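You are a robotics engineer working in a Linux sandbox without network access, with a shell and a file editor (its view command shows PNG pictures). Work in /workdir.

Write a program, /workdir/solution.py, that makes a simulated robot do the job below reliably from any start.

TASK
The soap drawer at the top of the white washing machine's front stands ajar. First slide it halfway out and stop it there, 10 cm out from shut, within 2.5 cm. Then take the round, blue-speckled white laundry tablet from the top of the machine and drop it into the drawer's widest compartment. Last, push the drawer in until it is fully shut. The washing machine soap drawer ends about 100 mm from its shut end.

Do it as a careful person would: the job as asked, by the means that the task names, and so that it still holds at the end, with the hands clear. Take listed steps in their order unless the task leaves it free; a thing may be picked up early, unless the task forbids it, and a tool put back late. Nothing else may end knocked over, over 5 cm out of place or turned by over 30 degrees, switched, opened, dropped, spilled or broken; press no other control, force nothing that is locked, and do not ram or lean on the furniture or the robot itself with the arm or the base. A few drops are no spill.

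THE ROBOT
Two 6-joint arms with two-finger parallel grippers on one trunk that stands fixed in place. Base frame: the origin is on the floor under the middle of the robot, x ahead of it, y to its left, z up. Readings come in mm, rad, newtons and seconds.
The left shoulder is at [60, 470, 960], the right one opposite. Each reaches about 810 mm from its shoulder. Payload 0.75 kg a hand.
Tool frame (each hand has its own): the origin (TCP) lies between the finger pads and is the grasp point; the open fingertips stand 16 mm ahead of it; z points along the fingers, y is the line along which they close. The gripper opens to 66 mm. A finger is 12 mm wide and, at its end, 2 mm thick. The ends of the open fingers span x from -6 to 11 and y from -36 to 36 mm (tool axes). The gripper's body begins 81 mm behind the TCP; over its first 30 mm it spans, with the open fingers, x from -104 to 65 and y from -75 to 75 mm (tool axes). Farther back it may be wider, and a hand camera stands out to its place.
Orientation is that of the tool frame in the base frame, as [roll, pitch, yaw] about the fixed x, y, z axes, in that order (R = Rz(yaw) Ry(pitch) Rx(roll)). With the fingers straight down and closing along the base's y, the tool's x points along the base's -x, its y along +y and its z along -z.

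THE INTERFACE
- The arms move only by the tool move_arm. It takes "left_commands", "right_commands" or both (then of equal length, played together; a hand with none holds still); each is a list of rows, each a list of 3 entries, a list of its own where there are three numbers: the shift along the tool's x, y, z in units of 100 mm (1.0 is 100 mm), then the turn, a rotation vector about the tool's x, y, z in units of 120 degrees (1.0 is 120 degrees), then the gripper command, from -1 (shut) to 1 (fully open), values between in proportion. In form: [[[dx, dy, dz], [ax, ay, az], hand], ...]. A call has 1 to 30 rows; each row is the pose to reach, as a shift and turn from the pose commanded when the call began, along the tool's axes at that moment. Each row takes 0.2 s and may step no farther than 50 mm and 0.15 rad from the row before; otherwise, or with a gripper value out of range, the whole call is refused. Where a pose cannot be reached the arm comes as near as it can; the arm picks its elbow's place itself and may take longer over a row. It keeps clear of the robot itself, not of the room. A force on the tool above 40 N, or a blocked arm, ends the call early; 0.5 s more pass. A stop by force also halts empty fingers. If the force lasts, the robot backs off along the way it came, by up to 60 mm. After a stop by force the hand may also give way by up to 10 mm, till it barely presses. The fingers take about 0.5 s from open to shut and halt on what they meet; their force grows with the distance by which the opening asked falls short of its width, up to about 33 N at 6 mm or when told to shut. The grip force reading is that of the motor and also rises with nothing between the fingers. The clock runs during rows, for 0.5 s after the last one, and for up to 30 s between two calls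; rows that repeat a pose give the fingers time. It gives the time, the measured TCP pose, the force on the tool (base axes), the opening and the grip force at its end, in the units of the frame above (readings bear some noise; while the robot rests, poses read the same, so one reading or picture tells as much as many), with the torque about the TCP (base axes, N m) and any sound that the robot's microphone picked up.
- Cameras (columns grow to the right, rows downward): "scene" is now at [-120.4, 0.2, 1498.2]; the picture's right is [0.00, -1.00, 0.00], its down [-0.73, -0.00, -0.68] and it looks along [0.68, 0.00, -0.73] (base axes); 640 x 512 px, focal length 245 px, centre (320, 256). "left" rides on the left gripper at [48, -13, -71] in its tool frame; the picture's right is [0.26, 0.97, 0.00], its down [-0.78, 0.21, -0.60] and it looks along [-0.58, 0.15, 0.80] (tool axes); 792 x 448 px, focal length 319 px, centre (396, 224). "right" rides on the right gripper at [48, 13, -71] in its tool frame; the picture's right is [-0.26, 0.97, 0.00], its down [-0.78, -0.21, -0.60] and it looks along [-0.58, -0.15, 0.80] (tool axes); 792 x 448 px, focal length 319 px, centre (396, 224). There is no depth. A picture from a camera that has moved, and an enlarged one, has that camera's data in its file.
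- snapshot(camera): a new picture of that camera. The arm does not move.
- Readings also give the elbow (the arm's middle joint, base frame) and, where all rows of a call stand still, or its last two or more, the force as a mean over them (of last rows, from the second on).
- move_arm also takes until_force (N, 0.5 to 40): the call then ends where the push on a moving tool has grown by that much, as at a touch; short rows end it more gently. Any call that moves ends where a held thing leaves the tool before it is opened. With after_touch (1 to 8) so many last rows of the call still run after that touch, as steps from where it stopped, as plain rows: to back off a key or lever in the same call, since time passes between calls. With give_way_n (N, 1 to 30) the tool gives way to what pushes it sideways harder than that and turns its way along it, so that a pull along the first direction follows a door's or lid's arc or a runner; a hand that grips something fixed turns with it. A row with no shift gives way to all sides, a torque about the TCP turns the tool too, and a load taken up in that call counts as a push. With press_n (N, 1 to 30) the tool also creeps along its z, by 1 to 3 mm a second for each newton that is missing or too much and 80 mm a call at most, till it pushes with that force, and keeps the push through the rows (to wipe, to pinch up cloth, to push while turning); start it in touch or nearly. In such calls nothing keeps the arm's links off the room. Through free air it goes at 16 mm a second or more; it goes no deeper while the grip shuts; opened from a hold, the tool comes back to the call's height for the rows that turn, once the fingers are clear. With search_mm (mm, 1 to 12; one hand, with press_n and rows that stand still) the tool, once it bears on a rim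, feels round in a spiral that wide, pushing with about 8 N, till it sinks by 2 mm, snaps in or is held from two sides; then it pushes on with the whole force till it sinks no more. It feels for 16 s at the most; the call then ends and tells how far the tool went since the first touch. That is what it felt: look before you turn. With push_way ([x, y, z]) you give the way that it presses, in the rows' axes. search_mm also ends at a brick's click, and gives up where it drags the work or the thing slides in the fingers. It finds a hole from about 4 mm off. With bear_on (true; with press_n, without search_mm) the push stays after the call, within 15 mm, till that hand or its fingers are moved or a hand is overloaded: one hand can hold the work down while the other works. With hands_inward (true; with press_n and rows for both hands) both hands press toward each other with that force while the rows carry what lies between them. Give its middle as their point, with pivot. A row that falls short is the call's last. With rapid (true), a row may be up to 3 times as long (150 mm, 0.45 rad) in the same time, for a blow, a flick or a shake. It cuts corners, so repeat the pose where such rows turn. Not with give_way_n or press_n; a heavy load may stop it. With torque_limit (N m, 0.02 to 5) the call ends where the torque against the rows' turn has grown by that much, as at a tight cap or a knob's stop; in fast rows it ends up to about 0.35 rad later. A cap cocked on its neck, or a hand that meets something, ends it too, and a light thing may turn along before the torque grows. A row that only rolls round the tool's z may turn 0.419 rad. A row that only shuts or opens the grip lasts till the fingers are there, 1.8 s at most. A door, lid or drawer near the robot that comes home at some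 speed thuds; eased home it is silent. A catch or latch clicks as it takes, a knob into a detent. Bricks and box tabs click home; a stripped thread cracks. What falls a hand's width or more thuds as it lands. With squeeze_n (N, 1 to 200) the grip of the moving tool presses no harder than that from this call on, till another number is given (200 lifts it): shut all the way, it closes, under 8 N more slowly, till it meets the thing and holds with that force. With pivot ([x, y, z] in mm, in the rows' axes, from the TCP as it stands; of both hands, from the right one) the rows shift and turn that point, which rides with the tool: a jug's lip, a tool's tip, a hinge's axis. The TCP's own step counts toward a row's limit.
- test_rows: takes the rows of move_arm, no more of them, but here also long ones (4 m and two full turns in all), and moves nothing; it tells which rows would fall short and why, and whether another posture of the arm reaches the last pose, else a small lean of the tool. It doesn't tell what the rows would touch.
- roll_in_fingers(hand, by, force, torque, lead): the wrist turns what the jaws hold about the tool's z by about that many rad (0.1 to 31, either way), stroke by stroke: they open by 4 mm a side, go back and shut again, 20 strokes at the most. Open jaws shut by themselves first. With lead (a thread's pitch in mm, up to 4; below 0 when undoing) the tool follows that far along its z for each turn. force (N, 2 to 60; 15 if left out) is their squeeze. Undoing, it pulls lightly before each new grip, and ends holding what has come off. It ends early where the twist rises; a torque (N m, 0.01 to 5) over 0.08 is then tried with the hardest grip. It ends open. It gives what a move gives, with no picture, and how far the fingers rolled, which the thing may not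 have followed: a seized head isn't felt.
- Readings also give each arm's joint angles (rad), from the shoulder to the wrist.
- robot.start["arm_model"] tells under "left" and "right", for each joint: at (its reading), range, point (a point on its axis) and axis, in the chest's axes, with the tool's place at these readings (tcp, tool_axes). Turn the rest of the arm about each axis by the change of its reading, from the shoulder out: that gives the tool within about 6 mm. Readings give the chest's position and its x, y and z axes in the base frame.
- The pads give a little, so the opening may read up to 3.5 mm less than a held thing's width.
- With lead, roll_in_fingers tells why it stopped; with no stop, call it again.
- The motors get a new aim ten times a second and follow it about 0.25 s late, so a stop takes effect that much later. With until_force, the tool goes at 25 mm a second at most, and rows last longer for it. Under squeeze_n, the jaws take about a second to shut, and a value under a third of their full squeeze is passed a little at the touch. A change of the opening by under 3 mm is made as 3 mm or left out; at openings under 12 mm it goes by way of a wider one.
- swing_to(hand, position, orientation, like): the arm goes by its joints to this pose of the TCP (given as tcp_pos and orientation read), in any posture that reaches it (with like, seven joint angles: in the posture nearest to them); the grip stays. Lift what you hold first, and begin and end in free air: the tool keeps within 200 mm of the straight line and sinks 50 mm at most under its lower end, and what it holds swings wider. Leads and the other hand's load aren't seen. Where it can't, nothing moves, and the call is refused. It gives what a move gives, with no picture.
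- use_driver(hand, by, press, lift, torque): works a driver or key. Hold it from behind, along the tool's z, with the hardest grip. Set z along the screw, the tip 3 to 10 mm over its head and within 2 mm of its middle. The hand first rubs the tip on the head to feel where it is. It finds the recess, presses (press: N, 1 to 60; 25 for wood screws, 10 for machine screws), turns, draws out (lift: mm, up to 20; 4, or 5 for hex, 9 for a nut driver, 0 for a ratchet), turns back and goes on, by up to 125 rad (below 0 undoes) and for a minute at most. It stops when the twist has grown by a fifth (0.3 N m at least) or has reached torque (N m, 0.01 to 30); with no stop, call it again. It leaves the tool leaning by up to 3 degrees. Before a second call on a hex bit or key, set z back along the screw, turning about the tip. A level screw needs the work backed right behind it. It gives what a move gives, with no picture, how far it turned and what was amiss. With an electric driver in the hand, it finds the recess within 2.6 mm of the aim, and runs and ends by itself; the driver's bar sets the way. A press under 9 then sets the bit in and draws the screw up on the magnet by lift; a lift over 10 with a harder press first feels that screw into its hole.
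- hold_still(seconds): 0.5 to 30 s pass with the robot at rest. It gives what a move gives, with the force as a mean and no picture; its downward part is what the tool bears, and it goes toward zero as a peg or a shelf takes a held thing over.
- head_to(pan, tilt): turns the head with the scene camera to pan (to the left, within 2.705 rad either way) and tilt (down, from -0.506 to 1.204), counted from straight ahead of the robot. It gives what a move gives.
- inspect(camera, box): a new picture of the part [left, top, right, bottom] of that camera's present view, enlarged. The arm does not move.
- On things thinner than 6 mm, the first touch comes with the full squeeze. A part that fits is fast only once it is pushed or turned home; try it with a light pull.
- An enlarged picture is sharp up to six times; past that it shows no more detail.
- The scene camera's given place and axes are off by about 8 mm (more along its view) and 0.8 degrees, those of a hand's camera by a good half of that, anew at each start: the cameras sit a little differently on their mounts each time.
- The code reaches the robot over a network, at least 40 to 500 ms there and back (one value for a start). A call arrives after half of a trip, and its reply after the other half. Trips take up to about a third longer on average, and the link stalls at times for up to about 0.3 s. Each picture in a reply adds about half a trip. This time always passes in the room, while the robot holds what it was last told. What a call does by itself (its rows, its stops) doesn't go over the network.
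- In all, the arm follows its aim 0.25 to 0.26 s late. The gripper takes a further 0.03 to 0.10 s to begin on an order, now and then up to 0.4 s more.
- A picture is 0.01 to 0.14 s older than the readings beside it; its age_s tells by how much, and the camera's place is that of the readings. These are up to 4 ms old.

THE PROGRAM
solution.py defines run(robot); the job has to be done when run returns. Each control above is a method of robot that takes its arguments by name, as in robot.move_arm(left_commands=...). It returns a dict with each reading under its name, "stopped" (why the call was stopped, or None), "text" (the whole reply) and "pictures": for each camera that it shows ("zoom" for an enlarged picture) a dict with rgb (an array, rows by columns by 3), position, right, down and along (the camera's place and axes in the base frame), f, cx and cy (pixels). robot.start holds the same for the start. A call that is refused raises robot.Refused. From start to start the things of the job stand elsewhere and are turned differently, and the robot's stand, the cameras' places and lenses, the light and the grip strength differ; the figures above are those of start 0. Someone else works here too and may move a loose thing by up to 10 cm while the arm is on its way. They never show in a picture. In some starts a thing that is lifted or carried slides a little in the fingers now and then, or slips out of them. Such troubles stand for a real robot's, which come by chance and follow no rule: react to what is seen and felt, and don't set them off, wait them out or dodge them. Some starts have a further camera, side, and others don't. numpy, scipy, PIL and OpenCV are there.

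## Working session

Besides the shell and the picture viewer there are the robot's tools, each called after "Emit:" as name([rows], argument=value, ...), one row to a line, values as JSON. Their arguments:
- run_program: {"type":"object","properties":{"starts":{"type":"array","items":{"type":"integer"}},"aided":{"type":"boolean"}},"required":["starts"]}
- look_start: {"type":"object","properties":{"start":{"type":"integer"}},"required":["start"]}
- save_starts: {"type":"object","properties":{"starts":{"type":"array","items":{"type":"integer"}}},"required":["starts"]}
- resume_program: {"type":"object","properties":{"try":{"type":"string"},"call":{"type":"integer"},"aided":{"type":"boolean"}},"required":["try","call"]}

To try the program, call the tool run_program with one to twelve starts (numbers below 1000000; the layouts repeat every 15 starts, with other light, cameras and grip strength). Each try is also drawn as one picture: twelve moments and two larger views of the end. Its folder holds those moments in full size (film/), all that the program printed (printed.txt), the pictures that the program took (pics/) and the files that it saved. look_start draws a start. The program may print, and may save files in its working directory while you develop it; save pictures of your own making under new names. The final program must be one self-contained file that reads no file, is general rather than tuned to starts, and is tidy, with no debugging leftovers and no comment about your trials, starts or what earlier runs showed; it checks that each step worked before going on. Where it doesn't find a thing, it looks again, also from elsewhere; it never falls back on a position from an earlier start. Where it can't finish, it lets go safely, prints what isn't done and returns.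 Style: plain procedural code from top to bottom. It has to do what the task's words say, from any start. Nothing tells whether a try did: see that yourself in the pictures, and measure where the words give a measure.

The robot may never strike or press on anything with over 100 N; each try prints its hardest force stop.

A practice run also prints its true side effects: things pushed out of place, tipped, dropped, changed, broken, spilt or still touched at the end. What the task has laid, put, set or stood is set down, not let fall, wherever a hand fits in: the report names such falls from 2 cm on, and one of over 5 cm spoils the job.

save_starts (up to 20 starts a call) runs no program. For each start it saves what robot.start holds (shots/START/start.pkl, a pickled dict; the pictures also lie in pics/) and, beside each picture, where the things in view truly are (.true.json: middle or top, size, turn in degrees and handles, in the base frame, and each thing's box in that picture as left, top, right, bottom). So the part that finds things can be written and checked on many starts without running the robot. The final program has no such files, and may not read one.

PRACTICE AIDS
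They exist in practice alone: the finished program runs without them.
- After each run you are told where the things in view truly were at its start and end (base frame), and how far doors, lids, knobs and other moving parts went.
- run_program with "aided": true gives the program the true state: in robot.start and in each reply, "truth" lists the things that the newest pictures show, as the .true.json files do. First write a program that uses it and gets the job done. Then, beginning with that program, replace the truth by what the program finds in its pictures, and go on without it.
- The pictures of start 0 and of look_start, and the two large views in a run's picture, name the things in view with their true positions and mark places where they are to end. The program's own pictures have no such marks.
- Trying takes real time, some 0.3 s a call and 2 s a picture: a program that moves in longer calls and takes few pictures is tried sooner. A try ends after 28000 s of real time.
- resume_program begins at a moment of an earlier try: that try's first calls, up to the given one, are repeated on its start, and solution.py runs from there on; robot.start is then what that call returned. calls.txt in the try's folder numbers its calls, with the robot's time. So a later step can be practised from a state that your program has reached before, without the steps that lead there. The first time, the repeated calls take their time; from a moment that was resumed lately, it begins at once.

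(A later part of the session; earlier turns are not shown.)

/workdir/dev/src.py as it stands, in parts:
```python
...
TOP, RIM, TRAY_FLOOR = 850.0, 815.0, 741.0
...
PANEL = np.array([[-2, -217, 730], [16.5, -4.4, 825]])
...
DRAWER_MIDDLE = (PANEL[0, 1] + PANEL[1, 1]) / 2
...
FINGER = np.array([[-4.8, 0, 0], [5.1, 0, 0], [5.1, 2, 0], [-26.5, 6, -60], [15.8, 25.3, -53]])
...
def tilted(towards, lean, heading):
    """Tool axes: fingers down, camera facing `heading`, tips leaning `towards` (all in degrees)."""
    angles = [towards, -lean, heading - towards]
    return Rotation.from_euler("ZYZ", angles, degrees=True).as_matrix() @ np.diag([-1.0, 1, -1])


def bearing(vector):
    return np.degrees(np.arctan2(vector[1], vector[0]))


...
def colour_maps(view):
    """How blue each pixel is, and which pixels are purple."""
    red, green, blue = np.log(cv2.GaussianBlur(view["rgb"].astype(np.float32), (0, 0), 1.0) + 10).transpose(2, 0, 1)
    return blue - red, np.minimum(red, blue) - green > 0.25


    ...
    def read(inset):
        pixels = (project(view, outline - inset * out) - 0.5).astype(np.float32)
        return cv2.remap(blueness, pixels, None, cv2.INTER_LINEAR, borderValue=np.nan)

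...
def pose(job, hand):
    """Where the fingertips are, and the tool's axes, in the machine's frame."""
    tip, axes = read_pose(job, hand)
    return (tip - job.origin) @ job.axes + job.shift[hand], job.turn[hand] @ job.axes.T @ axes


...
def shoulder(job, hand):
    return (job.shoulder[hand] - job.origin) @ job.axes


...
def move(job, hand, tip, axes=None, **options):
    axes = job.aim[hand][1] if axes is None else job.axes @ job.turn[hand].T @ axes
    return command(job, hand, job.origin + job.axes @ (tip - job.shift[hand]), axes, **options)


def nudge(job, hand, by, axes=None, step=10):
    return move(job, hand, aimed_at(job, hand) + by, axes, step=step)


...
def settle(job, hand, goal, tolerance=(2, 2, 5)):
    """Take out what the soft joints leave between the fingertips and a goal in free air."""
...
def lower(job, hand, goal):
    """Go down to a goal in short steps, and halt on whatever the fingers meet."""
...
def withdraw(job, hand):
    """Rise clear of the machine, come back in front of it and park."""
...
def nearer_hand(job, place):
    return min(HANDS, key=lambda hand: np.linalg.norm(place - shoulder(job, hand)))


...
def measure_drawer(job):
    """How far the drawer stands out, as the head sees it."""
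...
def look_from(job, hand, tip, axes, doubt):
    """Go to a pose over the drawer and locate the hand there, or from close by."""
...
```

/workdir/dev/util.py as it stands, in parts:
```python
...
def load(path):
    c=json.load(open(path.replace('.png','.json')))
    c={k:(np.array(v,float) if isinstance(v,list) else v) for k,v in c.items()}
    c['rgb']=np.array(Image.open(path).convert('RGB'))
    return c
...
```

View /tmp/a.png

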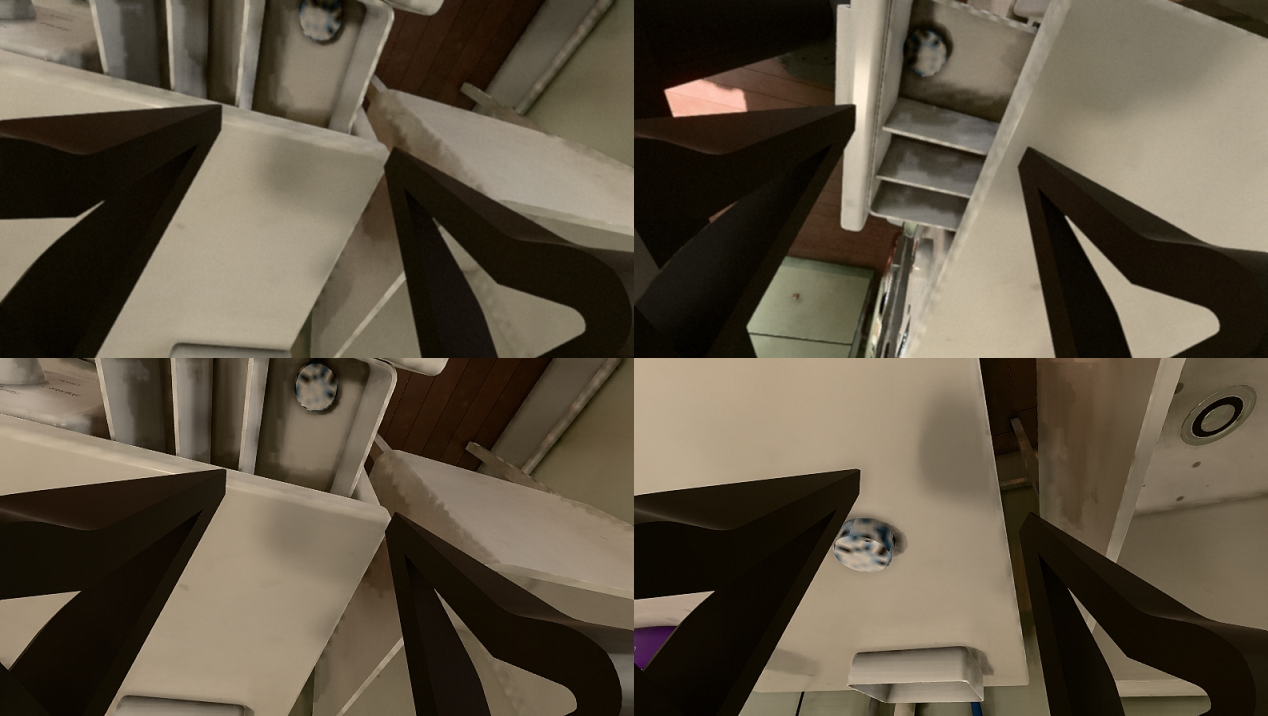

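```bash
cd /workdir && tail -18 runs/008_start9/trace.txt | cut -c1-200; tail -18 runs/008_start13/trace.txt | cut -c1-200; python - <<'E'
import pickle
s,L,F=pickle.load(open('runs/008_start13/calls.pkl','rb'))
for n,k,r in L:
    if 'click' in r['text']: print(r['text'][:1500])
E
```

```text
    [81] command (left [298.1, 32.2, 811.1] lean13) -> True tip=[-127.7, -110.9, 814.3] off=[1.7, -2.8, 6.3] w=20.0 F=[1.6, -2.5, 6.0]  
    [82] command (left [297.3, 32.4, 801.1] lean13) -> True tip=[-128.0, -110.6, 805.2] off=[2.3, -2.6, 7.2] w=20.0 F=[2.4, -2.1, 5.2]  
    [83] command (left [296.6, 32.3, 798.9] lean13) -> True tip=[-127.9, -111.1, 802.2] off=[3.0, -3.0, 6.4] w=20.0 F=[1.2, -2.7, 5.3]  
[83] lower (left [-128.6, -110.7, 803.0]) -> True tip=[-127.9, -111.1, 802.2] off=[3.0, -3.0, 6.4] w=20.0
    [84] command (left [392.7, 32.2, 798.9] lean28) -> True tip=[-39.3, -106.8, 796.2] off=[-4.5, 1.3, 0.4] w=20.0 F=[-8.9, 13.2, 3.6]  
    [85] command (left [402.7, 32.2, 800.9] lean28) -> True tip=[-28.6, -108.3, 798.0] off=[-3.7, -0.2, 0.2] w=20.0 F=[-10.5, 14.8, 1.7]  
    [86] command (left [412.7, 32.1, 802.9] lean28) -> True tip=[-18.7, -108.1, 800.3] off=[-3.9, -0.0, 0.5] w=20.0 F=[-10.2, 15.4, 2.4]  
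    [87] command (left [418.6, 32.1, 804.9] lean28) -> True tip=[-13.3, -108.5, 802.4] off=[-4.3, -0.4, 0.6] w=20.0 F=[-11.3, 14.5, 1.6]  
    [88] command (left [421.6, 32.1, 805.5] lean28) -> True tip=[-10.0, -108.4, 802.6] off=[-4.0, -0.3, 0.2] w=20.0 F=[-11.2, 15.6, 2.3]  
    [89] command (left [424.6, 32.1, 805.9] lean28) -> True tip=[-9.0, -108.5, 802.8] off=[-6.1, -0.4, 0.0] w=20.3 F=[-13.3, 17.7, 3.0]  
    [90] command (left [427.6, 32.1, 806.1] lean28) -> True tip=[-8.4, -109.9, 802.5] off=[-8.5, -1.8, -0.5] w=20.3 F=[-15.1, 17.6, 3.7]  
    [91] command (left [430.6, 32.1, 806.6] lean28) -> True tip=[-6.1, -110.3, 802.4] off=[-9.2, -2.2, -1.1] w=20.5 F=[-16.0, 17.7, 3.5]  heard: click
    [92] command (left [400.6, 32.2, 826.6] lean28) -> True tip=[-27.3, -105.2, 805.9] off=[-0.3, 2.9, -17.6] w=20.0 F=[9.7, -15.6, -6.3]  
    [93] command (left [400.6, 32.2, 935.1] lean28) -> True tip=[-27.9, -105.0, 913.7] off=[-1.0, 3.0, -18.3] w=20.0 F=[0.6, 0.6, -8.2]  
    [94] command (left [250.1, 517.0, 1059.9] lean0) -> True tip=[-178.8, 371.9, 1049.8] off=[-0.9, -4.8, -6.9] w=66.0 F=[2.2, -0.1, -7.3]  
[94] push_drawer (0) -> None
[95] measure_drawer () -> 0.62
cpu 21 calls 95
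    [86] command (left [359.6, 99.7, 807.6] lean8) -> True tip=[-132.0, -110.6, 813.8] off=[3.2, -1.1, 5.8] w=19.2 F=[2.5, -2.8, 6.3]  
    [87] command (left [359.8, 99.6, 797.6] lean8) -> True tip=[-131.7, -111.4, 803.7] off=[3.3, -1.8, 5.7] w=19.2 F=[3.5, -3.9, 6.2]  
[87] lower (left [-131.8, -110.7, 803.0]) -> True tip=[-131.7, -111.4, 803.7] off=[3.3, -1.8, 5.7] w=19.2
    [88] command (left [459.6, 100.4, 797.6] lean27) -> True tip=[-39.7, -107.7, 797.0] off=[-4.6, 1.9, -1.0] w=19.2 F=[-13.5, 13.7, 4.0]  
    [89] command (left [469.6, 100.4, 799.6] lean27) -> True tip=[-27.7, -109.3, 800.1] off=[-2.6, 0.3, 0.1] w=19.2 F=[-14.3, 15.8, 1.9]  
    [90] command (left [479.6, 100.5, 801.6] lean27) -> True tip=[-18.2, -110.5, 801.2] off=[-3.1, -0.9, -0.8] w=19.2 F=[-14.9, 15.6, 2.0]  
    [91] command (left [485.1, 100.5, 803.4] lean27) -> True tip=[-12.0, -110.3, 803.3] off=[-2.4, -0.6, -0.6] w=19.2 F=[-15.4, 15.8, 1.6]  
    [92] command (left [488.1, 100.6, 803.2] lean27) -> True tip=[-11.2, -110.7, 803.3] off=[-4.5, -1.1, -0.3] w=19.2 F=[-18.7, 17.4, 3.7]  
    [93] command (left [491.1, 100.6, 802.9] lean27) -> True tip=[-10.7, -111.7, 802.7] off=[-7.1, -2.1, -0.6] w=19.6 F=[-21.4, 19.1, 3.9]  
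    [94] command (left [494.1, 100.6, 803.2] lean27) -> True tip=[-10.3, -112.2, 802.5] off=[-9.7, -2.6, -1.0] w=20.0 F=[-26.8, 21.3, 5.5]  
    [95] command (left [497.1, 100.6, 803.6] lean27) -> True tip=[-10.0, -113.1, 801.9] off=[-12.3, -3.5, -2.1] w=20.0 F=[-29.5, 21.7, 6.0]  
    [96] command (left [500.1, 100.6, 804.7] lean27) -> True tip=[-7.7, -113.6, 801.5] off=[-13.1, -4.0, -3.6] w=20.0 F=[-31.3, 23.1, 5.6]  heard: click
    [97] command (left [470.1, 100.4, 824.7] lean27) -> True tip=[-23.5, -107.2, 808.3] off=[1.1, 2.4, -16.8] w=19.2 F=[14.3, -15.3, -6.5]  
    [98] command (left [470.1, 100.4, 931.6] lean27) -> True tip=[-25.2, -106.1, 910.2] off=[-0.5, 3.5, -21.8] w=19.2 F=[-0.9, 2.7, -8.7]  
    [99] command (left [249.8, 517.1, 1059.9] lean0) -> True tip=[-241.8, 307.7, 1054.8] off=[0.2, -0.9, -5.5] w=65.9 F=[1.7, -0.4, -9.0]  
[99] push_drawer (0) -> None
[100] measure_drawer () -> 1.14
cpu 22 calls 100
clock: 129.2
left_tcp_pos: [483.2, 95.8, 817.0]
left_orientation: [3.082, 0.45, 3.087]
left_ft_force: [-31.3, 23.1, 5.6]
left_ft_torque: [-0.23, -0.19, -0.05]
left_grip_width: 20.0
left_finger_force: 2.5
left_joint angles: [0.848, 0.737, 0.0, 1.339, -0.489, 0.846, 1.096]
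left_elbow: [222.1, 286.1, 1142.0]
right_tcp_pos: [251.3, -518.7, 1073.1]
right_orientation: [3.121, 0.005, 3.14]
right_ft_force: [0.4, 0.4, 0.0]
right_ft_torque: [-0.02, 0.02, -0.04]
right_grip_width: 65.9
right_finger_force: 0.0
right_joint angles: [-0.271, -0.534, 0.0, 2.023, 0.021, 1.655, -0.267]
right_elbow: [-37.8, -443.0, 1248.9]
left joints allow a turn about the tool's z of: [4.014, -1.92]
chest position: [-0.6, 0.2, 959.9]
chest axes: [[1.0, 0.0, 0.0004], [0.0, 1.0, -0.0001], [-0.0004, 0.0001, 1.0]]
head pan, tilt: [-0.15, 0.798]
heard: click
```

```bash
cd /workdir && python - <<'E'
import json
for n in range(15):
    t=json.load(open(f'shots/{n}/pics/000_scene.true.json'))
    t=t if isinstance(t,list) else t.get('things',t)
    d=[x for x in t if x['name']=='washing machine soap drawer'][0]
    if n==0: print(d)
    h=d.get('handle') or d.get('handles')
    print(n,h)
E
```

```text
{'name': 'washing machine soap drawer', 'centre': [527.0, 36.0, 770.0], 'handles': [[422.0, 40.0, 751.0]], 'moves': 'slides', 'axis': [-1.0, 0.0, 0.0], 'now': 40.0, 'shut_open': [0.0, 200.0], 'box': [280, 258, 339, 288]}
0 [[422.0, 40.0, 751.0]]
1 [[372.0, 40.0, 751.0]]
2 [[372.0, 40.0, 751.0]]
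3 [[372.0, 40.0, 751.0]]
4 [[372.0, 40.0, 751.0]]
5 [[422.0, -10.0, 751.0]]
6 [[422.0, 40.0, 751.0]]
7 [[322.0, 40.0, 751.0]]
8 [[322.0, -110.0, 751.0]]
9 [[372.0, 40.0, 751.0]]
10 [[322.0, -10.0, 751.0]]
11 [[322.0, -10.0, 751.0]]
12 [[322.0, 90.0, 751.0]]
13 [[422.0, 90.0, 751.0]]
14 [[422.0, 40.0, 751.0]]
```

```bash
cd /workdir && cat > dev/build.py <<'E'
import sys
s=open('/workdir/dev/src.py').read()
if len(sys.argv)>2: s+=open('/workdir/dev/'+sys.argv[2]+'.py').read()
if len(sys.argv)>1: s+=open('/workdir/dev/tail.py').read()
open('/workdir/solution.py','w').write(s)
E
cat > dev/test_push.py <<'E'

def push_drawer(job, target):
    hand = nearer_hand(job, np.array([0, DRAWER_MIDDLE, TOP]))
    start = np.array([PANEL[0, 0] - job.opening - 28, DRAWER_MIDDLE, 803])
    end = np.array([PANEL[0, 0] - target + FINGER[0, 0], DRAWER_MIDDLE, 803])
    if look_from(job, hand, start + [15, 0, 120], tilted(0, 12, 0), 10):
        job.grip[hand] = 20
        move(job, hand, start + 55 * Z)
        settle(job, hand, start + 45 * Z, (3, 5, 10))
        lower(job, hand, start)
        if pose(job, hand)[0][2] < PANEL[1, 2] - 12:
            b = np.clip(bearing(end - shoulder(job, hand)), -45, 45)
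            free = nudge(job, hand, X * ((end - pose(job, hand)[0])[0] - 25), tilted(b, 40, 0))
            for _ in range(25):
                left = end - pose(job, hand)[0]
                if not free or "click" in job.reading["text"] or left[0] < (2 if target else -8):
                    break
                free = nudge(job, hand, np.array([np.clip(left[0] - 6, 3, 10), np.clip(left[1], -3, 3), np.clip(left[2], -2, 2)]), step=5)
            nudge(job, hand, np.array([-30, 0, 20]))
    withdraw(job, hand)
def bring_drawer_to(job, target, tolerance):
    measure_drawer(job); push_drawer(job, 0); measure_drawer(job); raise RuntimeError("test")
E
python dev/build.py debug test_push
```

```text
(no output)
```

Emit:
run_program(starts=[5,13,12])

```text
start 5: the program ran to its end; ended at 48 s after 30 calls; force stops 0; side effects: none; picture: runs/009_start5/film.png
truly, at the start (base frame, mm): washing machine soap drawer middle [527.0, -14.0, 770.0], slid to 40.0 (shut 0.0, open 200.0); laundry tablet middle [593.0, -195.0, 859.0], turned -117.0 degrees; washing machine soap drawer inside top [550.0, 30.0, 741.0], turned -90.0 degrees; washing machine program dial middle [476.0, -195.0, 776.0], turned to 0.0 degrees (shut 0.0, open 315.0)
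truly, at the end (base frame, mm): washing machine soap drawer middle [567.0, -14.0, 770.0], slid to 0.0 (shut 0.0, open 200.0); laundry tablet middle [593.0, -195.0, 859.0], turned -117.0 degrees; washing machine start button middle [484.0, -455.0, 760.0], slid to -0.0 (shut 0.0, open 2.0); tumble dryer water tank middle [538.0, -652.0, 768.0], slid to 0.0 (shut 0.0, open 200.0)
truly, parts that move: washing machine soap drawer slides from 0 (shut) to 200 (open) mm: 40 at the start, 0 to 40 on the way, 0 at the end; washing machine program dial turns from 0 (shut) to 315 (open) degrees: 0 at the start, 0 to 0 on the way, 0 at the end; tumble dryer water tank slides from 0 (shut) to 200 (open) mm: 0 at the start, 0 to 0 on the way, 0 at the end; washing machine start button slides from 0 (shut) to 2 (open) mm: -0 at the start, -0 to -0 on the way, -0 at the end; washing machine power button slides from 0 (shut) to 2 (open) mm: -0 at the start, -0 to -0 on the way, -0 at the end; washing machine door turns from 0 (shut) to 130 (open) degrees: 0 at the start, 0 to 0 on the way, 0 at the end
Not done: slide the drawer halfway out, drop the tablet into it, shut it (test).

start 13: the program ran to its end; ended at 45 s after 34 calls; force stops 0; side effects: none; picture: runs/009_start13/film.png
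truly, at the start (base frame, mm): washing machine soap drawer middle [527.0, 86.0, 770.0], slid to 40.0 (shut 0.0, open 200.0); laundry tablet middle [572.0, 180.0, 859.0], turned -46.0 degrees; washing machine soap drawer inside top [550.0, 130.0, 741.0], turned -90.0 degrees; washing machine program dial middle [476.0, -95.0, 776.0], turned to 0.0 degrees (shut 0.0, open 315.0); washing machine start button middle [484.0, -355.0, 760.0], slid to -0.0 (shut 0.0, open 2.0); laundry detergent middle [740.0, -240.0, 991.0], turned -90.0 degrees; lid middle [740.0, -240.0, 1116.0], turned -90.0 degrees
truly, at the end (base frame, mm): washing machine soap drawer middle [567.0, 86.0, 770.0], slid to -0.0 (shut 0.0, open 200.0); laundry tablet middle [572.0, 180.0, 859.0], turned -46.0 degrees; tumble dryer water tank middle [538.0, -551.0, 768.0], slid to 0.0 (shut 0.0, open 200.0); tumble dryer program dial middle [456.0, -735.0, 776.0], turned to 0.0 degrees (shut 0.0, open 315.0)
truly, parts that move: washing machine soap drawer slides from 0 (shut) to 200 (open) mm: 40 at the start, -0 to 40 on the way, -0 at the end; washing machine program dial turns from 0 (shut) to 315 (open) degrees: 0 at the start, 0 to 0 on the way, 0 at the end; washing machine start button slides from 0 (shut) to 2 (open) mm: -0 at the start, -0 to -0 on the way, -0 at the end; tumble dryer water tank slides from 0 (shut) to 200 (open) mm: 0 at the start, 0 to 0 on the way, 0 at the end; tumble dryer program dial turns from 0 (shut) to 315 (open) degrees: 0 at the start, 0 to 0 on the way, 0 at the end; washing machine door turns from 0 (shut) to 130 (open) degrees: 0 at the start, 0 to 0 on the way, 0 at the end
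Not done: slide the drawer halfway out, drop the tablet into it, shut it (test).

start 12: the program ran to its end; ended at 49 s after 27 calls; force stops 0; side effects: none; picture: runs/009_start12/film.png
truly, at the start (base frame, mm): washing machine soap drawer middle [427.0, 86.0, 770.0], slid to 40.0 (shut 0.0, open 200.0); laundry tablet middle [413.0, -8.0, 859.0], turned -94.0 degrees; washing machine soap drawer inside top [450.0, 130.0, 741.0], turned -90.0 degrees; washing machine program dial middle [376.0, -95.0, 776.0], turned to 0.0 degrees (shut 0.0, open 315.0); washing machine power button middle [384.0, -250.0, 760.0], slid to -0.0 (shut 0.0, open 2.0); lid middle [640.0, -240.0, 1116.0], turned -90.0 degrees; laundry detergent middle [640.0, -240.0, 991.0], turned -90.0 degrees; washing machine start button middle [384.0, -355.0, 760.0], slid to -0.0 (shut 0.0, open 2.0)
truly, at the end (base frame, mm): washing machine soap drawer middle [467.0, 86.0, 770.0], slid to -0.0 (shut 0.0, open 200.0); laundry tablet middle [413.0, -8.0, 859.0], turned -94.0 degrees; tumble dryer water tank middle [438.0, -552.0, 768.0], slid to 0.0 (shut 0.0, open 200.0); washing machine start button middle [384.0, -355.0, 760.0], slid to -0.0 (shut 0.0, open 2.0); tumble dryer program dial middle [356.0, -735.0, 776.0], turned to 0.0 degrees (shut 0.0, open 315.0); washing machine power button middle [384.0, -250.0, 760.0], slid to -0.0 (shut 0.0, open 2.0); face cloth middle [610.0, -643.0, 864.0], its own corners [[606.0, -561.0, 851.0], [607.0, -623.0, 851.0], [582.0, -752.0, 851.0], [708.0, -641.0, 851.0]], 51% lying open
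truly, parts that move: washing machine soap drawer slides from 0 (shut) to 200 (open) mm: 40 at the start, -0 to 40 on the way, -0 at the end; washing machine program dial turns from 0 (shut) to 315 (open) degrees: 0 at the start, 0 to 0 on the way, 0 at the end; washing machine power button slides from 0 (shut) to 2 (open) mm: -0 at the start, -0 to -0 on the way, -0 at the end; washing machine start button slides from 0 (shut) to 2 (open) mm: -0 at the start, -0 to -0 on the way, -0 at the end; tumble dryer water tank slides from 0 (shut) to 200 (open) mm: 0 at the start, 0 to 0 on the way, 0 at the end; tumble dryer program dial turns from 0 (shut) to 315 (open) degrees: 0 at the start, 0 to 0 on the way, 0 at the end; washing machine door turns from 0 (shut) to 130 (open) degrees: 0 at the start, 0 to 0 on the way, 0 at the end
Not done: slide the drawer halfway out, drop the tablet into it, shut it (test).
```

```bash
cd /workdir && for n in 5 13 12; do echo == $n; sed -n '/lower (/,$p' runs/009_start$n/trace.txt | sed 's/command (\(left\|right\) \[[^]]*\]//' | cut -c1-150; done
```

```text
== 5
[17] lower (right [-70.9, -110.7, 803.0]) -> True tip=[-70.3, -109.2, 803.8] off=[1.8, 4.1, 8.5] w=20.2
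    [18]  lean39) -> True tip=[-39.4, -113.4, 776.3] off=[-5.8, -0.1, -18.9] w=20.2 F=[10.7, 16.1, -7.2]  
    [19]  lean39) -> True tip=[-29.9, -111.0, 785.1] off=[-6.3, -0.4, -12.1] w=20.2 F=[-9.6, -9.1, -2.6]  
    [20]  lean39) -> True tip=[-19.8, -109.2, 793.9] off=[-6.2, 1.1, -5.3] w=20.2 F=[-11.0, -11.6, -0.4]  
    [21]  lean39) -> True tip=[-17.0, -108.6, 797.3] off=[-10.4, 3.2, -4.0] w=20.5 F=[-19.6, -16.5, 2.6]  
    [22]  lean39) -> True tip=[-16.7, -108.7, 796.8] off=[-14.3, 5.2, -6.4] w=20.5 F=[-20.4, -15.8, 0.5]  
    [23]  lean39) -> True tip=[-16.6, -108.7, 796.8] off=[-18.0, 7.2, -8.4] w=20.5 F=[-24.2, -16.6, 0.3]  
    [24]  lean39) -> True tip=[-15.0, -109.2, 797.6] off=[-20.2, 8.7, -9.6] w=20.2 F=[-22.2, -12.9, -0.8]  heard: click
    [25]  lean39) -> True tip=[-24.3, -121.2, 808.5] off=[0.4, -3.3, -18.7] w=20.2 F=[14.5, 15.8, -7.0]  
    [26]  lean39) -> True tip=[-26.2, -120.9, 909.3] off=[-1.5, -3.0, -22.7] w=20.2 F=[-1.4, -0.9, -9.6]  
    [27]  lean0) -> True tip=[-239.6, -612.8, 1055.1] off=[1.3, 1.7, -5.5] w=65.9 F=[1.2, 0.7, -8.8]  
[27] push_drawer (0) -> None
[28] measure_drawer () -> 1.43
    [29]  lean0) -> True tip=[-237.6, 409.5, 1057.0] off=[-2.3, 2.4, -3.0] w=65.9 F=[3.1, 0.3, -0.7]  
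    [30]  lean0) -> True tip=[-239.8, -614.5, 1056.9] off=[1.1, -0.0, -3.8] w=65.9 F=[2.0, 0.4, -5.4]  
cpu 8 calls 30
== 13
[16] lower (left [-70.8, -110.7, 803.0]) -> True tip=[-69.7, -110.3, 804.3] off=[2.3, -1.7, 6.3] w=20.4
    [17]  lean36) -> True tip=[-40.1, -109.4, 782.3] off=[-6.0, -0.7, -15.7] w=20.4 F=[11.7, -12.5, -7.5]  
    [18]  lean36) -> True tip=[-30.8, -107.3, 787.3] off=[-6.7, 2.6, -12.7] w=20.4 F=[-8.7, 3.5, -3.8]  
    [19]  lean36) -> True tip=[-19.0, -112.1, 798.6] off=[-4.9, 0.9, -3.4] w=20.4 F=[-14.1, 9.2, 2.2]  
    [20]  lean36) -> True tip=[-15.5, -112.7, 800.9] off=[-7.6, -1.1, -3.1] w=20.7 F=[-19.8, 12.7, 4.4]  
    [21]  lean36) -> True tip=[-15.6, -112.8, 801.0] off=[-10.7, -3.3, -5.0] w=20.4 F=[-22.2, 10.9, 2.4]  
    [22]  lean36) -> True tip=[-15.6, -112.9, 801.0] off=[-13.8, -5.5, -7.0] w=20.0 F=[-20.8, 8.3, 1.0]  
    [23]  lean36) -> True tip=[-15.6, -112.8, 801.3] off=[-16.8, -7.6, -8.7] w=20.0 F=[-23.3, 6.5, 0.2]  
    [24]  lean36) -> True tip=[-15.7, -112.8, 801.8] off=[-19.8, -9.7, -9.8] w=20.0 F=[-26.1, 6.5, -0.7]  
    [25]  lean36) -> True tip=[-15.5, -112.6, 802.0] off=[-22.7, -11.6, -10.8] w=20.0 F=[-25.1, 4.2, -0.5]  
    [26]  lean36) -> True tip=[-15.4, -112.7, 802.3] off=[-25.5, -13.6, -11.6] w=20.0 F=[-29.5, 6.9, 0.1]  
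    [27]  lean36) -> True tip=[-15.0, -112.9, 802.4] off=[-28.2, -15.8, -12.2] w=20.0 F=[-32.2, 5.4, 0.2]  
    [28]  lean36) -> True tip=[-13.0, -112.5, 803.1] off=[-29.1, -17.6, -12.1] w=20.0 F=[-34.1, 6.4, 1.2]  heard: click
    [29]  lean36) -> True tip=[-14.4, -92.6, 819.4] off=[-0.6, 2.3, -15.8] w=20.4 F=[15.0, -9.5, -6.3]  
    [30]  lean36) -> True tip=[-15.3, -91.9, 911.1] off=[-1.4, 3.0, -20.9] w=20.4 F=[-1.1, 2.4, -9.3]  
    [31]  lean0) -> True tip=[-240.8, 307.8, 1054.9] off=[1.3, -1.6, -6.8] w=65.5 F=[0.6, -0.3, -10.0]  
[31] push_drawer (0) -> None
[32] measure_drawer () -> 1.14
    [33]  lean0) -> True tip=[-241.2, 309.2, 1056.4] off=[0.9, -0.1, -5.3] w=65.5 F=[2.1, -0.4, -7.4]  
    [34]  lean0) -> True tip=[-224.1, -709.7, 1056.6] off=[-1.5, -1.4, -3.3] w=65.9 F=[2.2, -0.3, 0.3]  
cpu 8 calls 34
== 12
[17] lower (left [-70.0, -110.7, 803.0]) -> True tip=[-70.3, -110.7, 802.6] off=[1.1, -4.0, 6.5] w=19.6
    [18]  lean42) -> True tip=[-37.7, -106.8, 786.0] off=[-4.8, -0.1, -10.1] w=19.6 F=[5.5, -9.8, -7.8]  
    [19]  lean42) -> True tip=[-28.7, -107.9, 790.7] off=[-5.8, 1.8, -7.5] w=19.9 F=[-4.8, 3.5, -2.2]  
    [20]  lean42) -> True tip=[-22.1, -112.1, 795.8] off=[-9.2, 0.4, -4.4] w=20.2 F=[-15.3, 10.1, 4.9]  
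    [21]  lean42) -> True tip=[-19.3, -113.1, 796.3] off=[-15.7, -1.9, -5.9] w=20.4 F=[-21.6, 14.4, 9.9]  heard: click
    [22]  lean42) -> True tip=[-35.0, -111.9, 813.9] off=[-1.3, -0.8, -8.3] w=19.6 F=[8.2, -9.5, -8.6]  
    [23]  lean42) -> True tip=[-34.1, -113.3, 919.1] off=[-0.5, -2.2, -12.9] w=19.6 F=[-0.5, -0.4, -8.8]  
    [24]  lean0) -> True tip=[-138.4, 314.0, 1071.8] off=[-1.3, -8.5, 12.6] w=66.1 F=[-3.3, -2.3, -8.4]  
[24] push_drawer (0) -> None
[25] measure_drawer () -> 0.64
    [26]  lean0) -> True tip=[-138.4, 314.9, 1073.0] off=[-1.3, -7.6, 13.8] w=66.1 F=[-2.1, -1.6, -4.6]  
    [27]  lean0) -> True tip=[-154.7, -722.4, 1056.5] off=[-4.6, -0.1, -3.5] w=66.1 F=[0.2, 0.2, -0.3]  
cpu 8 calls 27
```

```bash
cd /workdir && cat > dev/test_push.py <<'E'

def push_drawer(job, target):
    hand = nearer_hand(job, np.array([0, DRAWER_MIDDLE, TOP]))
    start = np.array([PANEL[0, 0] - job.opening - 28, DRAWER_MIDDLE, 803])
    end = np.array([PANEL[0, 0] - target + FINGER[0, 0], DRAWER_MIDDLE, 803])
    if look_from(job, hand, start + [15, 0, 120], tilted(0, 12, 0), 10):
        job.grip[hand] = 20
        move(job, hand, start + 55 * Z)
        settle(job, hand, start + 45 * Z, (3, 5, 10))
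        lower(job, hand, start)
        if pose(job, hand)[0][2] < PANEL[1, 2] - 12:
            s = np.sign((shoulder(job, hand) - end)[1])
            free = nudge(job, hand, X * ((end - pose(job, hand)[0])[0] - 25), tilted(0, 32, 0))
            for _ in range(25):
                left = end - pose(job, hand)[0]
                if not free or "click" in job.reading["text"] or left[0] < (2 if target else -8):
                    break
                free = nudge(job, hand, np.array([np.clip(left[0] - 6, 3, 10), 2.5 * s, np.clip(left[2], -2, 2)]), step=5)
            nudge(job, hand, np.array([-30, 0, 20]))
    withdraw(job, hand)
def bring_drawer_to(job, target, tolerance):
    measure_drawer(job); push_drawer(job, 0); measure_drawer(job); raise RuntimeError("test")
E
python dev/build.py debug test_push
```

```text
(no output)
```

Emit:
run_program(starts=[5,13])

```text
start 5: the program ran to its end; ended at 50 s after 34 calls; force stops 0; side effects: none; picture: runs/010_start5/film.png
truly, at the start (base frame, mm): washing machine soap drawer middle [527.0, -14.0, 770.0], slid to 40.0 (shut 0.0, open 200.0); laundry tablet middle [593.0, -195.0, 859.0], turned -117.0 degrees; washing machine soap drawer inside top [550.0, 30.0, 741.0], turned -90.0 degrees; washing machine program dial middle [476.0, -195.0, 776.0], turned to 0.0 degrees (shut 0.0, open 315.0)
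truly, at the end (base frame, mm): washing machine soap drawer middle [567.0, -14.0, 770.0], slid to -0.0 (shut 0.0, open 200.0); laundry tablet middle [593.0, -195.0, 859.0], turned -117.0 degrees; washing machine start button middle [484.0, -455.0, 760.0], slid to -0.0 (shut 0.0, open 2.0); tumble dryer water tank middle [538.0, -652.0, 768.0], slid to 0.0 (shut 0.0, open 200.0)
truly, parts that move: washing machine soap drawer slides from 0 (shut) to 200 (open) mm: 40 at the start, -0 to 40 on the way, -0 at the end; washing machine program dial turns from 0 (shut) to 315 (open) degrees: 0 at the start, 0 to 0 on the way, 0 at the end; tumble dryer water tank slides from 0 (shut) to 200 (open) mm: 0 at the start, 0 to 0 on the way, 0 at the end; washing machine start button slides from 0 (shut) to 2 (open) mm: -0 at the start, -0 to -0 on the way, -0 at the end; washing machine power button slides from 0 (shut) to 2 (open) mm: -0 at the start, -0 to -0 on the way, -0 at the end; washing machine door turns from 0 (shut) to 130 (open) degrees: 0 at the start, 0 to 0 on the way, 0 at the end
Not done: slide the drawer halfway out, drop the tablet into it, shut it (test).

start 13: the program ran to its end; ended at 46 s after 36 calls; force stops 0; side effects: none; picture: runs/010_start13/film.png
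truly, at the start (base frame, mm): washing machine soap drawer middle [527.0, 86.0, 770.0], slid to 40.0 (shut 0.0, open 200.0); laundry tablet middle [572.0, 180.0, 859.0], turned -46.0 degrees; washing machine soap drawer inside top [550.0, 130.0, 741.0], turned -90.0 degrees; washing machine program dial middle [476.0, -95.0, 776.0], turned to 0.0 degrees (shut 0.0, open 315.0); washing machine start button middle [484.0, -355.0, 760.0], slid to -0.0 (shut 0.0, open 2.0); laundry detergent middle [740.0, -240.0, 991.0], turned -90.0 degrees; lid middle [740.0, -240.0, 1116.0], turned -90.0 degrees
truly, at the end (base frame, mm): washing machine soap drawer middle [567.0, 86.0, 770.0], slid to -0.0 (shut 0.0, open 200.0); laundry tablet middle [572.0, 180.0, 859.0], turned -46.0 degrees; tumble dryer water tank middle [538.0, -551.0, 768.0], slid to 0.0 (shut 0.0, open 200.0); tumble dryer program dial middle [456.0, -735.0, 776.0], turned to 0.0 degrees (shut 0.0, open 315.0)
truly, parts that move: washing machine soap drawer slides from 0 (shut) to 200 (open) mm: 40 at the start, -0 to 40 on the way, -0 at the end; washing machine program dial turns from 0 (shut) to 315 (open) degrees: 0 at the start, 0 to 0 on the way, 0 at the end; washing machine start button slides from 0 (shut) to 2 (open) mm: -0 at the start, -0 to -0 on the way, -0 at the end; tumble dryer water tank slides from 0 (shut) to 200 (open) mm: 0 at the start, 0 to 0 on the way, 0 at the end; tumble dryer program dial turns from 0 (shut) to 315 (open) degrees: 0 at the start, 0 to 0 on the way, 0 at the end; washing machine door turns from 0 (shut) to 130 (open) degrees: 0 at the start, 0 to 0 on the way, 0 at the end
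Not done: slide the drawer halfway out, drop the tablet into it, shut it (test).
```

```bash
cd /workdir && for n in 5 13; do echo == $n; sed -n '/lower (/,/push_drawer/p' runs/010_start$n/trace.txt | sed 's/command (\(left\|right\) \[[^]]*\]//' | cut -c1-150; done
```

```text
== 5
[17] lower (right [-70.9, -110.7, 803.0]) -> True tip=[-70.6, -109.8, 802.5] off=[1.1, 4.6, 8.6] w=20.2
    [18]  lean33) -> True tip=[-35.2, -115.3, 797.3] off=[-2.3, -0.9, 3.5] w=20.2 F=[-12.3, -19.5, 3.7]  
    [19]  lean33) -> True tip=[-27.4, -114.1, 797.2] off=[-4.5, 2.8, 1.3] w=20.2 F=[-15.6, -21.3, 2.3]  
    [20]  lean33) -> True tip=[-17.8, -115.9, 800.5] off=[-4.9, 3.5, 2.6] w=20.2 F=[-15.8, -20.6, 2.9]  
    [21]  lean33) -> True tip=[-13.2, -118.4, 800.9] off=[-5.3, 3.4, 1.1] w=20.2 F=[-13.9, -16.5, 2.8]  
    [22]  lean33) -> True tip=[-11.2, -119.9, 800.7] off=[-6.3, 4.4, -1.1] w=20.2 F=[-15.9, -18.6, 2.6]  
    [23]  lean33) -> True tip=[-11.0, -120.0, 800.7] off=[-9.1, 6.8, -3.1] w=20.2 F=[-15.4, -15.4, 1.0]  
    [24]  lean33) -> True tip=[-10.5, -120.3, 800.7] off=[-11.6, 9.0, -5.2] w=19.8 F=[-5.3, 3.2, 0.3]  
    [25]  lean33) -> True tip=[-10.3, -120.7, 800.4] off=[-14.4, 11.1, -7.5] w=19.8 F=[-9.4, -0.4, -0.8]  
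    [26]  lean33) -> True tip=[-10.1, -121.1, 800.0] off=[-17.2, 13.2, -9.9] w=19.8 F=[-5.1, 9.1, -0.7]  
    [27]  lean33) -> True tip=[-9.9, -121.5, 799.6] off=[-19.9, 15.3, -12.2] w=19.8 F=[-10.2, 4.1, -0.5]  
    [28]  lean33) -> True tip=[-8.0, -122.9, 799.5] off=[-21.1, 16.5, -14.3] w=19.4 F=[0.0, 20.5, -2.9]  heard: click
    [29]  lean33) -> True tip=[-17.0, -141.7, 816.4] off=[-0.0, -2.3, -17.5] w=20.2 F=[15.7, 20.1, -7.7]  
    [30]  lean33) -> True tip=[-17.6, -143.2, 909.0] off=[-0.7, -3.8, -23.0] w=20.2 F=[-0.4, -3.3, -9.4]  
    [31]  lean0) -> True tip=[-241.8, -613.4, 1053.6] off=[-1.0, 1.0, -6.7] w=65.9 F=[2.2, 0.4, -9.8]  
[31] push_drawer (0) -> None
== 13
[16] lower (left [-70.8, -110.7, 803.0]) -> True tip=[-69.6, -109.9, 804.4] off=[3.0, -1.4, 6.4] w=20.4
    [17]  lean29) -> True tip=[-32.1, -109.8, 803.8] off=[2.7, -1.3, 5.8] w=20.4 F=[1.7, -3.5, 6.5]  
    [18]  lean29) -> True tip=[-27.7, -106.2, 799.0] off=[-2.9, -0.2, 1.7] w=20.4 F=[-13.9, 13.2, 4.9]  
    [19]  lean29) -> True tip=[-18.4, -104.0, 799.3] off=[-3.6, -0.5, 0.1] w=20.4 F=[-14.0, 13.8, 3.8]  
    [20]  lean29) -> True tip=[-12.5, -102.2, 800.5] off=[-3.3, -1.1, -0.7] w=20.4 F=[-12.2, 13.2, 2.5]  
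    [21]  lean29) -> True tip=[-11.0, -100.3, 800.6] off=[-4.8, -1.7, -2.6] w=20.4 F=[-12.8, 11.0, 1.3]  
    [22]  lean29) -> True tip=[-10.9, -99.8, 800.2] off=[-7.7, -3.8, -5.0] w=20.0 F=[-13.9, 9.1, 0.9]  
    [23]  lean29) -> True tip=[-10.7, -99.9, 800.1] off=[-10.4, -6.3, -7.1] w=20.0 F=[-13.0, 6.5, -0.9]  
    [24]  lean29) -> True tip=[-10.5, -99.8, 800.0] off=[-13.3, -8.7, -9.3] w=20.0 F=[-16.6, 5.7, -1.8]  
    [25]  lean29) -> True tip=[-10.5, -99.7, 800.0] off=[-16.3, -11.1, -11.3] w=19.6 F=[-17.3, 4.9, -3.1]  
    [26]  lean29) -> True tip=[-10.1, -99.3, 799.8] off=[-18.9, -13.2, -13.4] w=19.6 F=[-19.0, 4.3, -3.6]  
    [27]  lean29) -> True tip=[-10.1, -99.2, 799.7] off=[-21.9, -15.6, -15.5] w=19.2 F=[-17.7, 0.2, -4.4]  
    [28]  lean29) -> True tip=[-9.9, -99.1, 799.8] off=[-24.7, -18.1, -17.4] w=19.2 F=[-22.0, 2.4, -5.0]  
    [29]  lean29) -> True tip=[-9.8, -99.0, 799.8] off=[-27.6, -20.5, -19.5] w=19.2 F=[-23.7, 2.8, -6.7]  
    [30]  lean29) -> True tip=[-7.9, -97.4, 800.3] off=[-28.7, -21.4, -21.0] w=19.2 F=[-25.1, 2.1, -6.6]  heard: click
    [31]  lean29) -> True tip=[-8.8, -74.8, 826.1] off=[0.5, 1.2, -15.1] w=20.4 F=[14.7, -13.7, -5.6]  
    [32]  lean29) -> True tip=[-9.9, -72.3, 910.9] off=[-0.7, 3.8, -21.1] w=20.4 F=[-1.1, 2.6, -9.1]  
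    [33]  lean0) -> True tip=[-241.1, 308.0, 1055.8] off=[1.0, -1.6, -5.8] w=65.9 F=[1.5, -0.4, -10.1]  
[33] push_drawer (0) -> None
```

```bash
cd /workdir && cat > /tmp/t.py <<'E'
import sys; sys.path.insert(0,'/workdir/dev')
from src import *
import glob, json
# how strongly blue things get, relative to the picture's median
for f,box in [('runs/008_start0/pics/080_zoom.png',(270,20,300,140)),('runs/008_start0/pics/079_zoom.png',(150,0,165,100)),('runs/008_start0/pics/036_zoom.png',(280,220,365,300)),('runs/008_start13/pics/041_left.png',(250,190,335,275)),('runs/008_start13/pics/060_left.png',None),('runs/008_start9/pics/048_left.png',None),('runs/008_start0/pics/049_right.png',None)]:
    rgb=cv2.imread(f)[...,::-1]; b,p=colour_maps(dict(rgb=rgb)); m=np.median(b)
    r=b if box is None else b[box[1]:box[3],box[0]:box[2]]
    print(f,round(float(m),2),(np.percentile(r,[50,90,99,100])-m).round(2))
E
python /tmp/t.py
```

```text
runs/008_start0/pics/080_zoom.png -0.19 [1.47 1.57 1.63 1.68]
runs/008_start0/pics/079_zoom.png -0.2 [0.94 1.54 1.62 1.65]
runs/008_start0/pics/036_zoom.png -0.21 [0.08 0.28 0.47 0.62]
runs/008_start13/pics/041_left.png -0.33 [0.12 0.32 0.74 0.93]
runs/008_start13/pics/060_left.png -0.29 [0.   0.04 0.37 1.71]
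runs/008_start9/pics/048_left.png -0.24 [0.   0.06 0.42 1.83]
runs/008_start0/pics/049_right.png -0.21 [0.   0.11 0.28 1.52]
```

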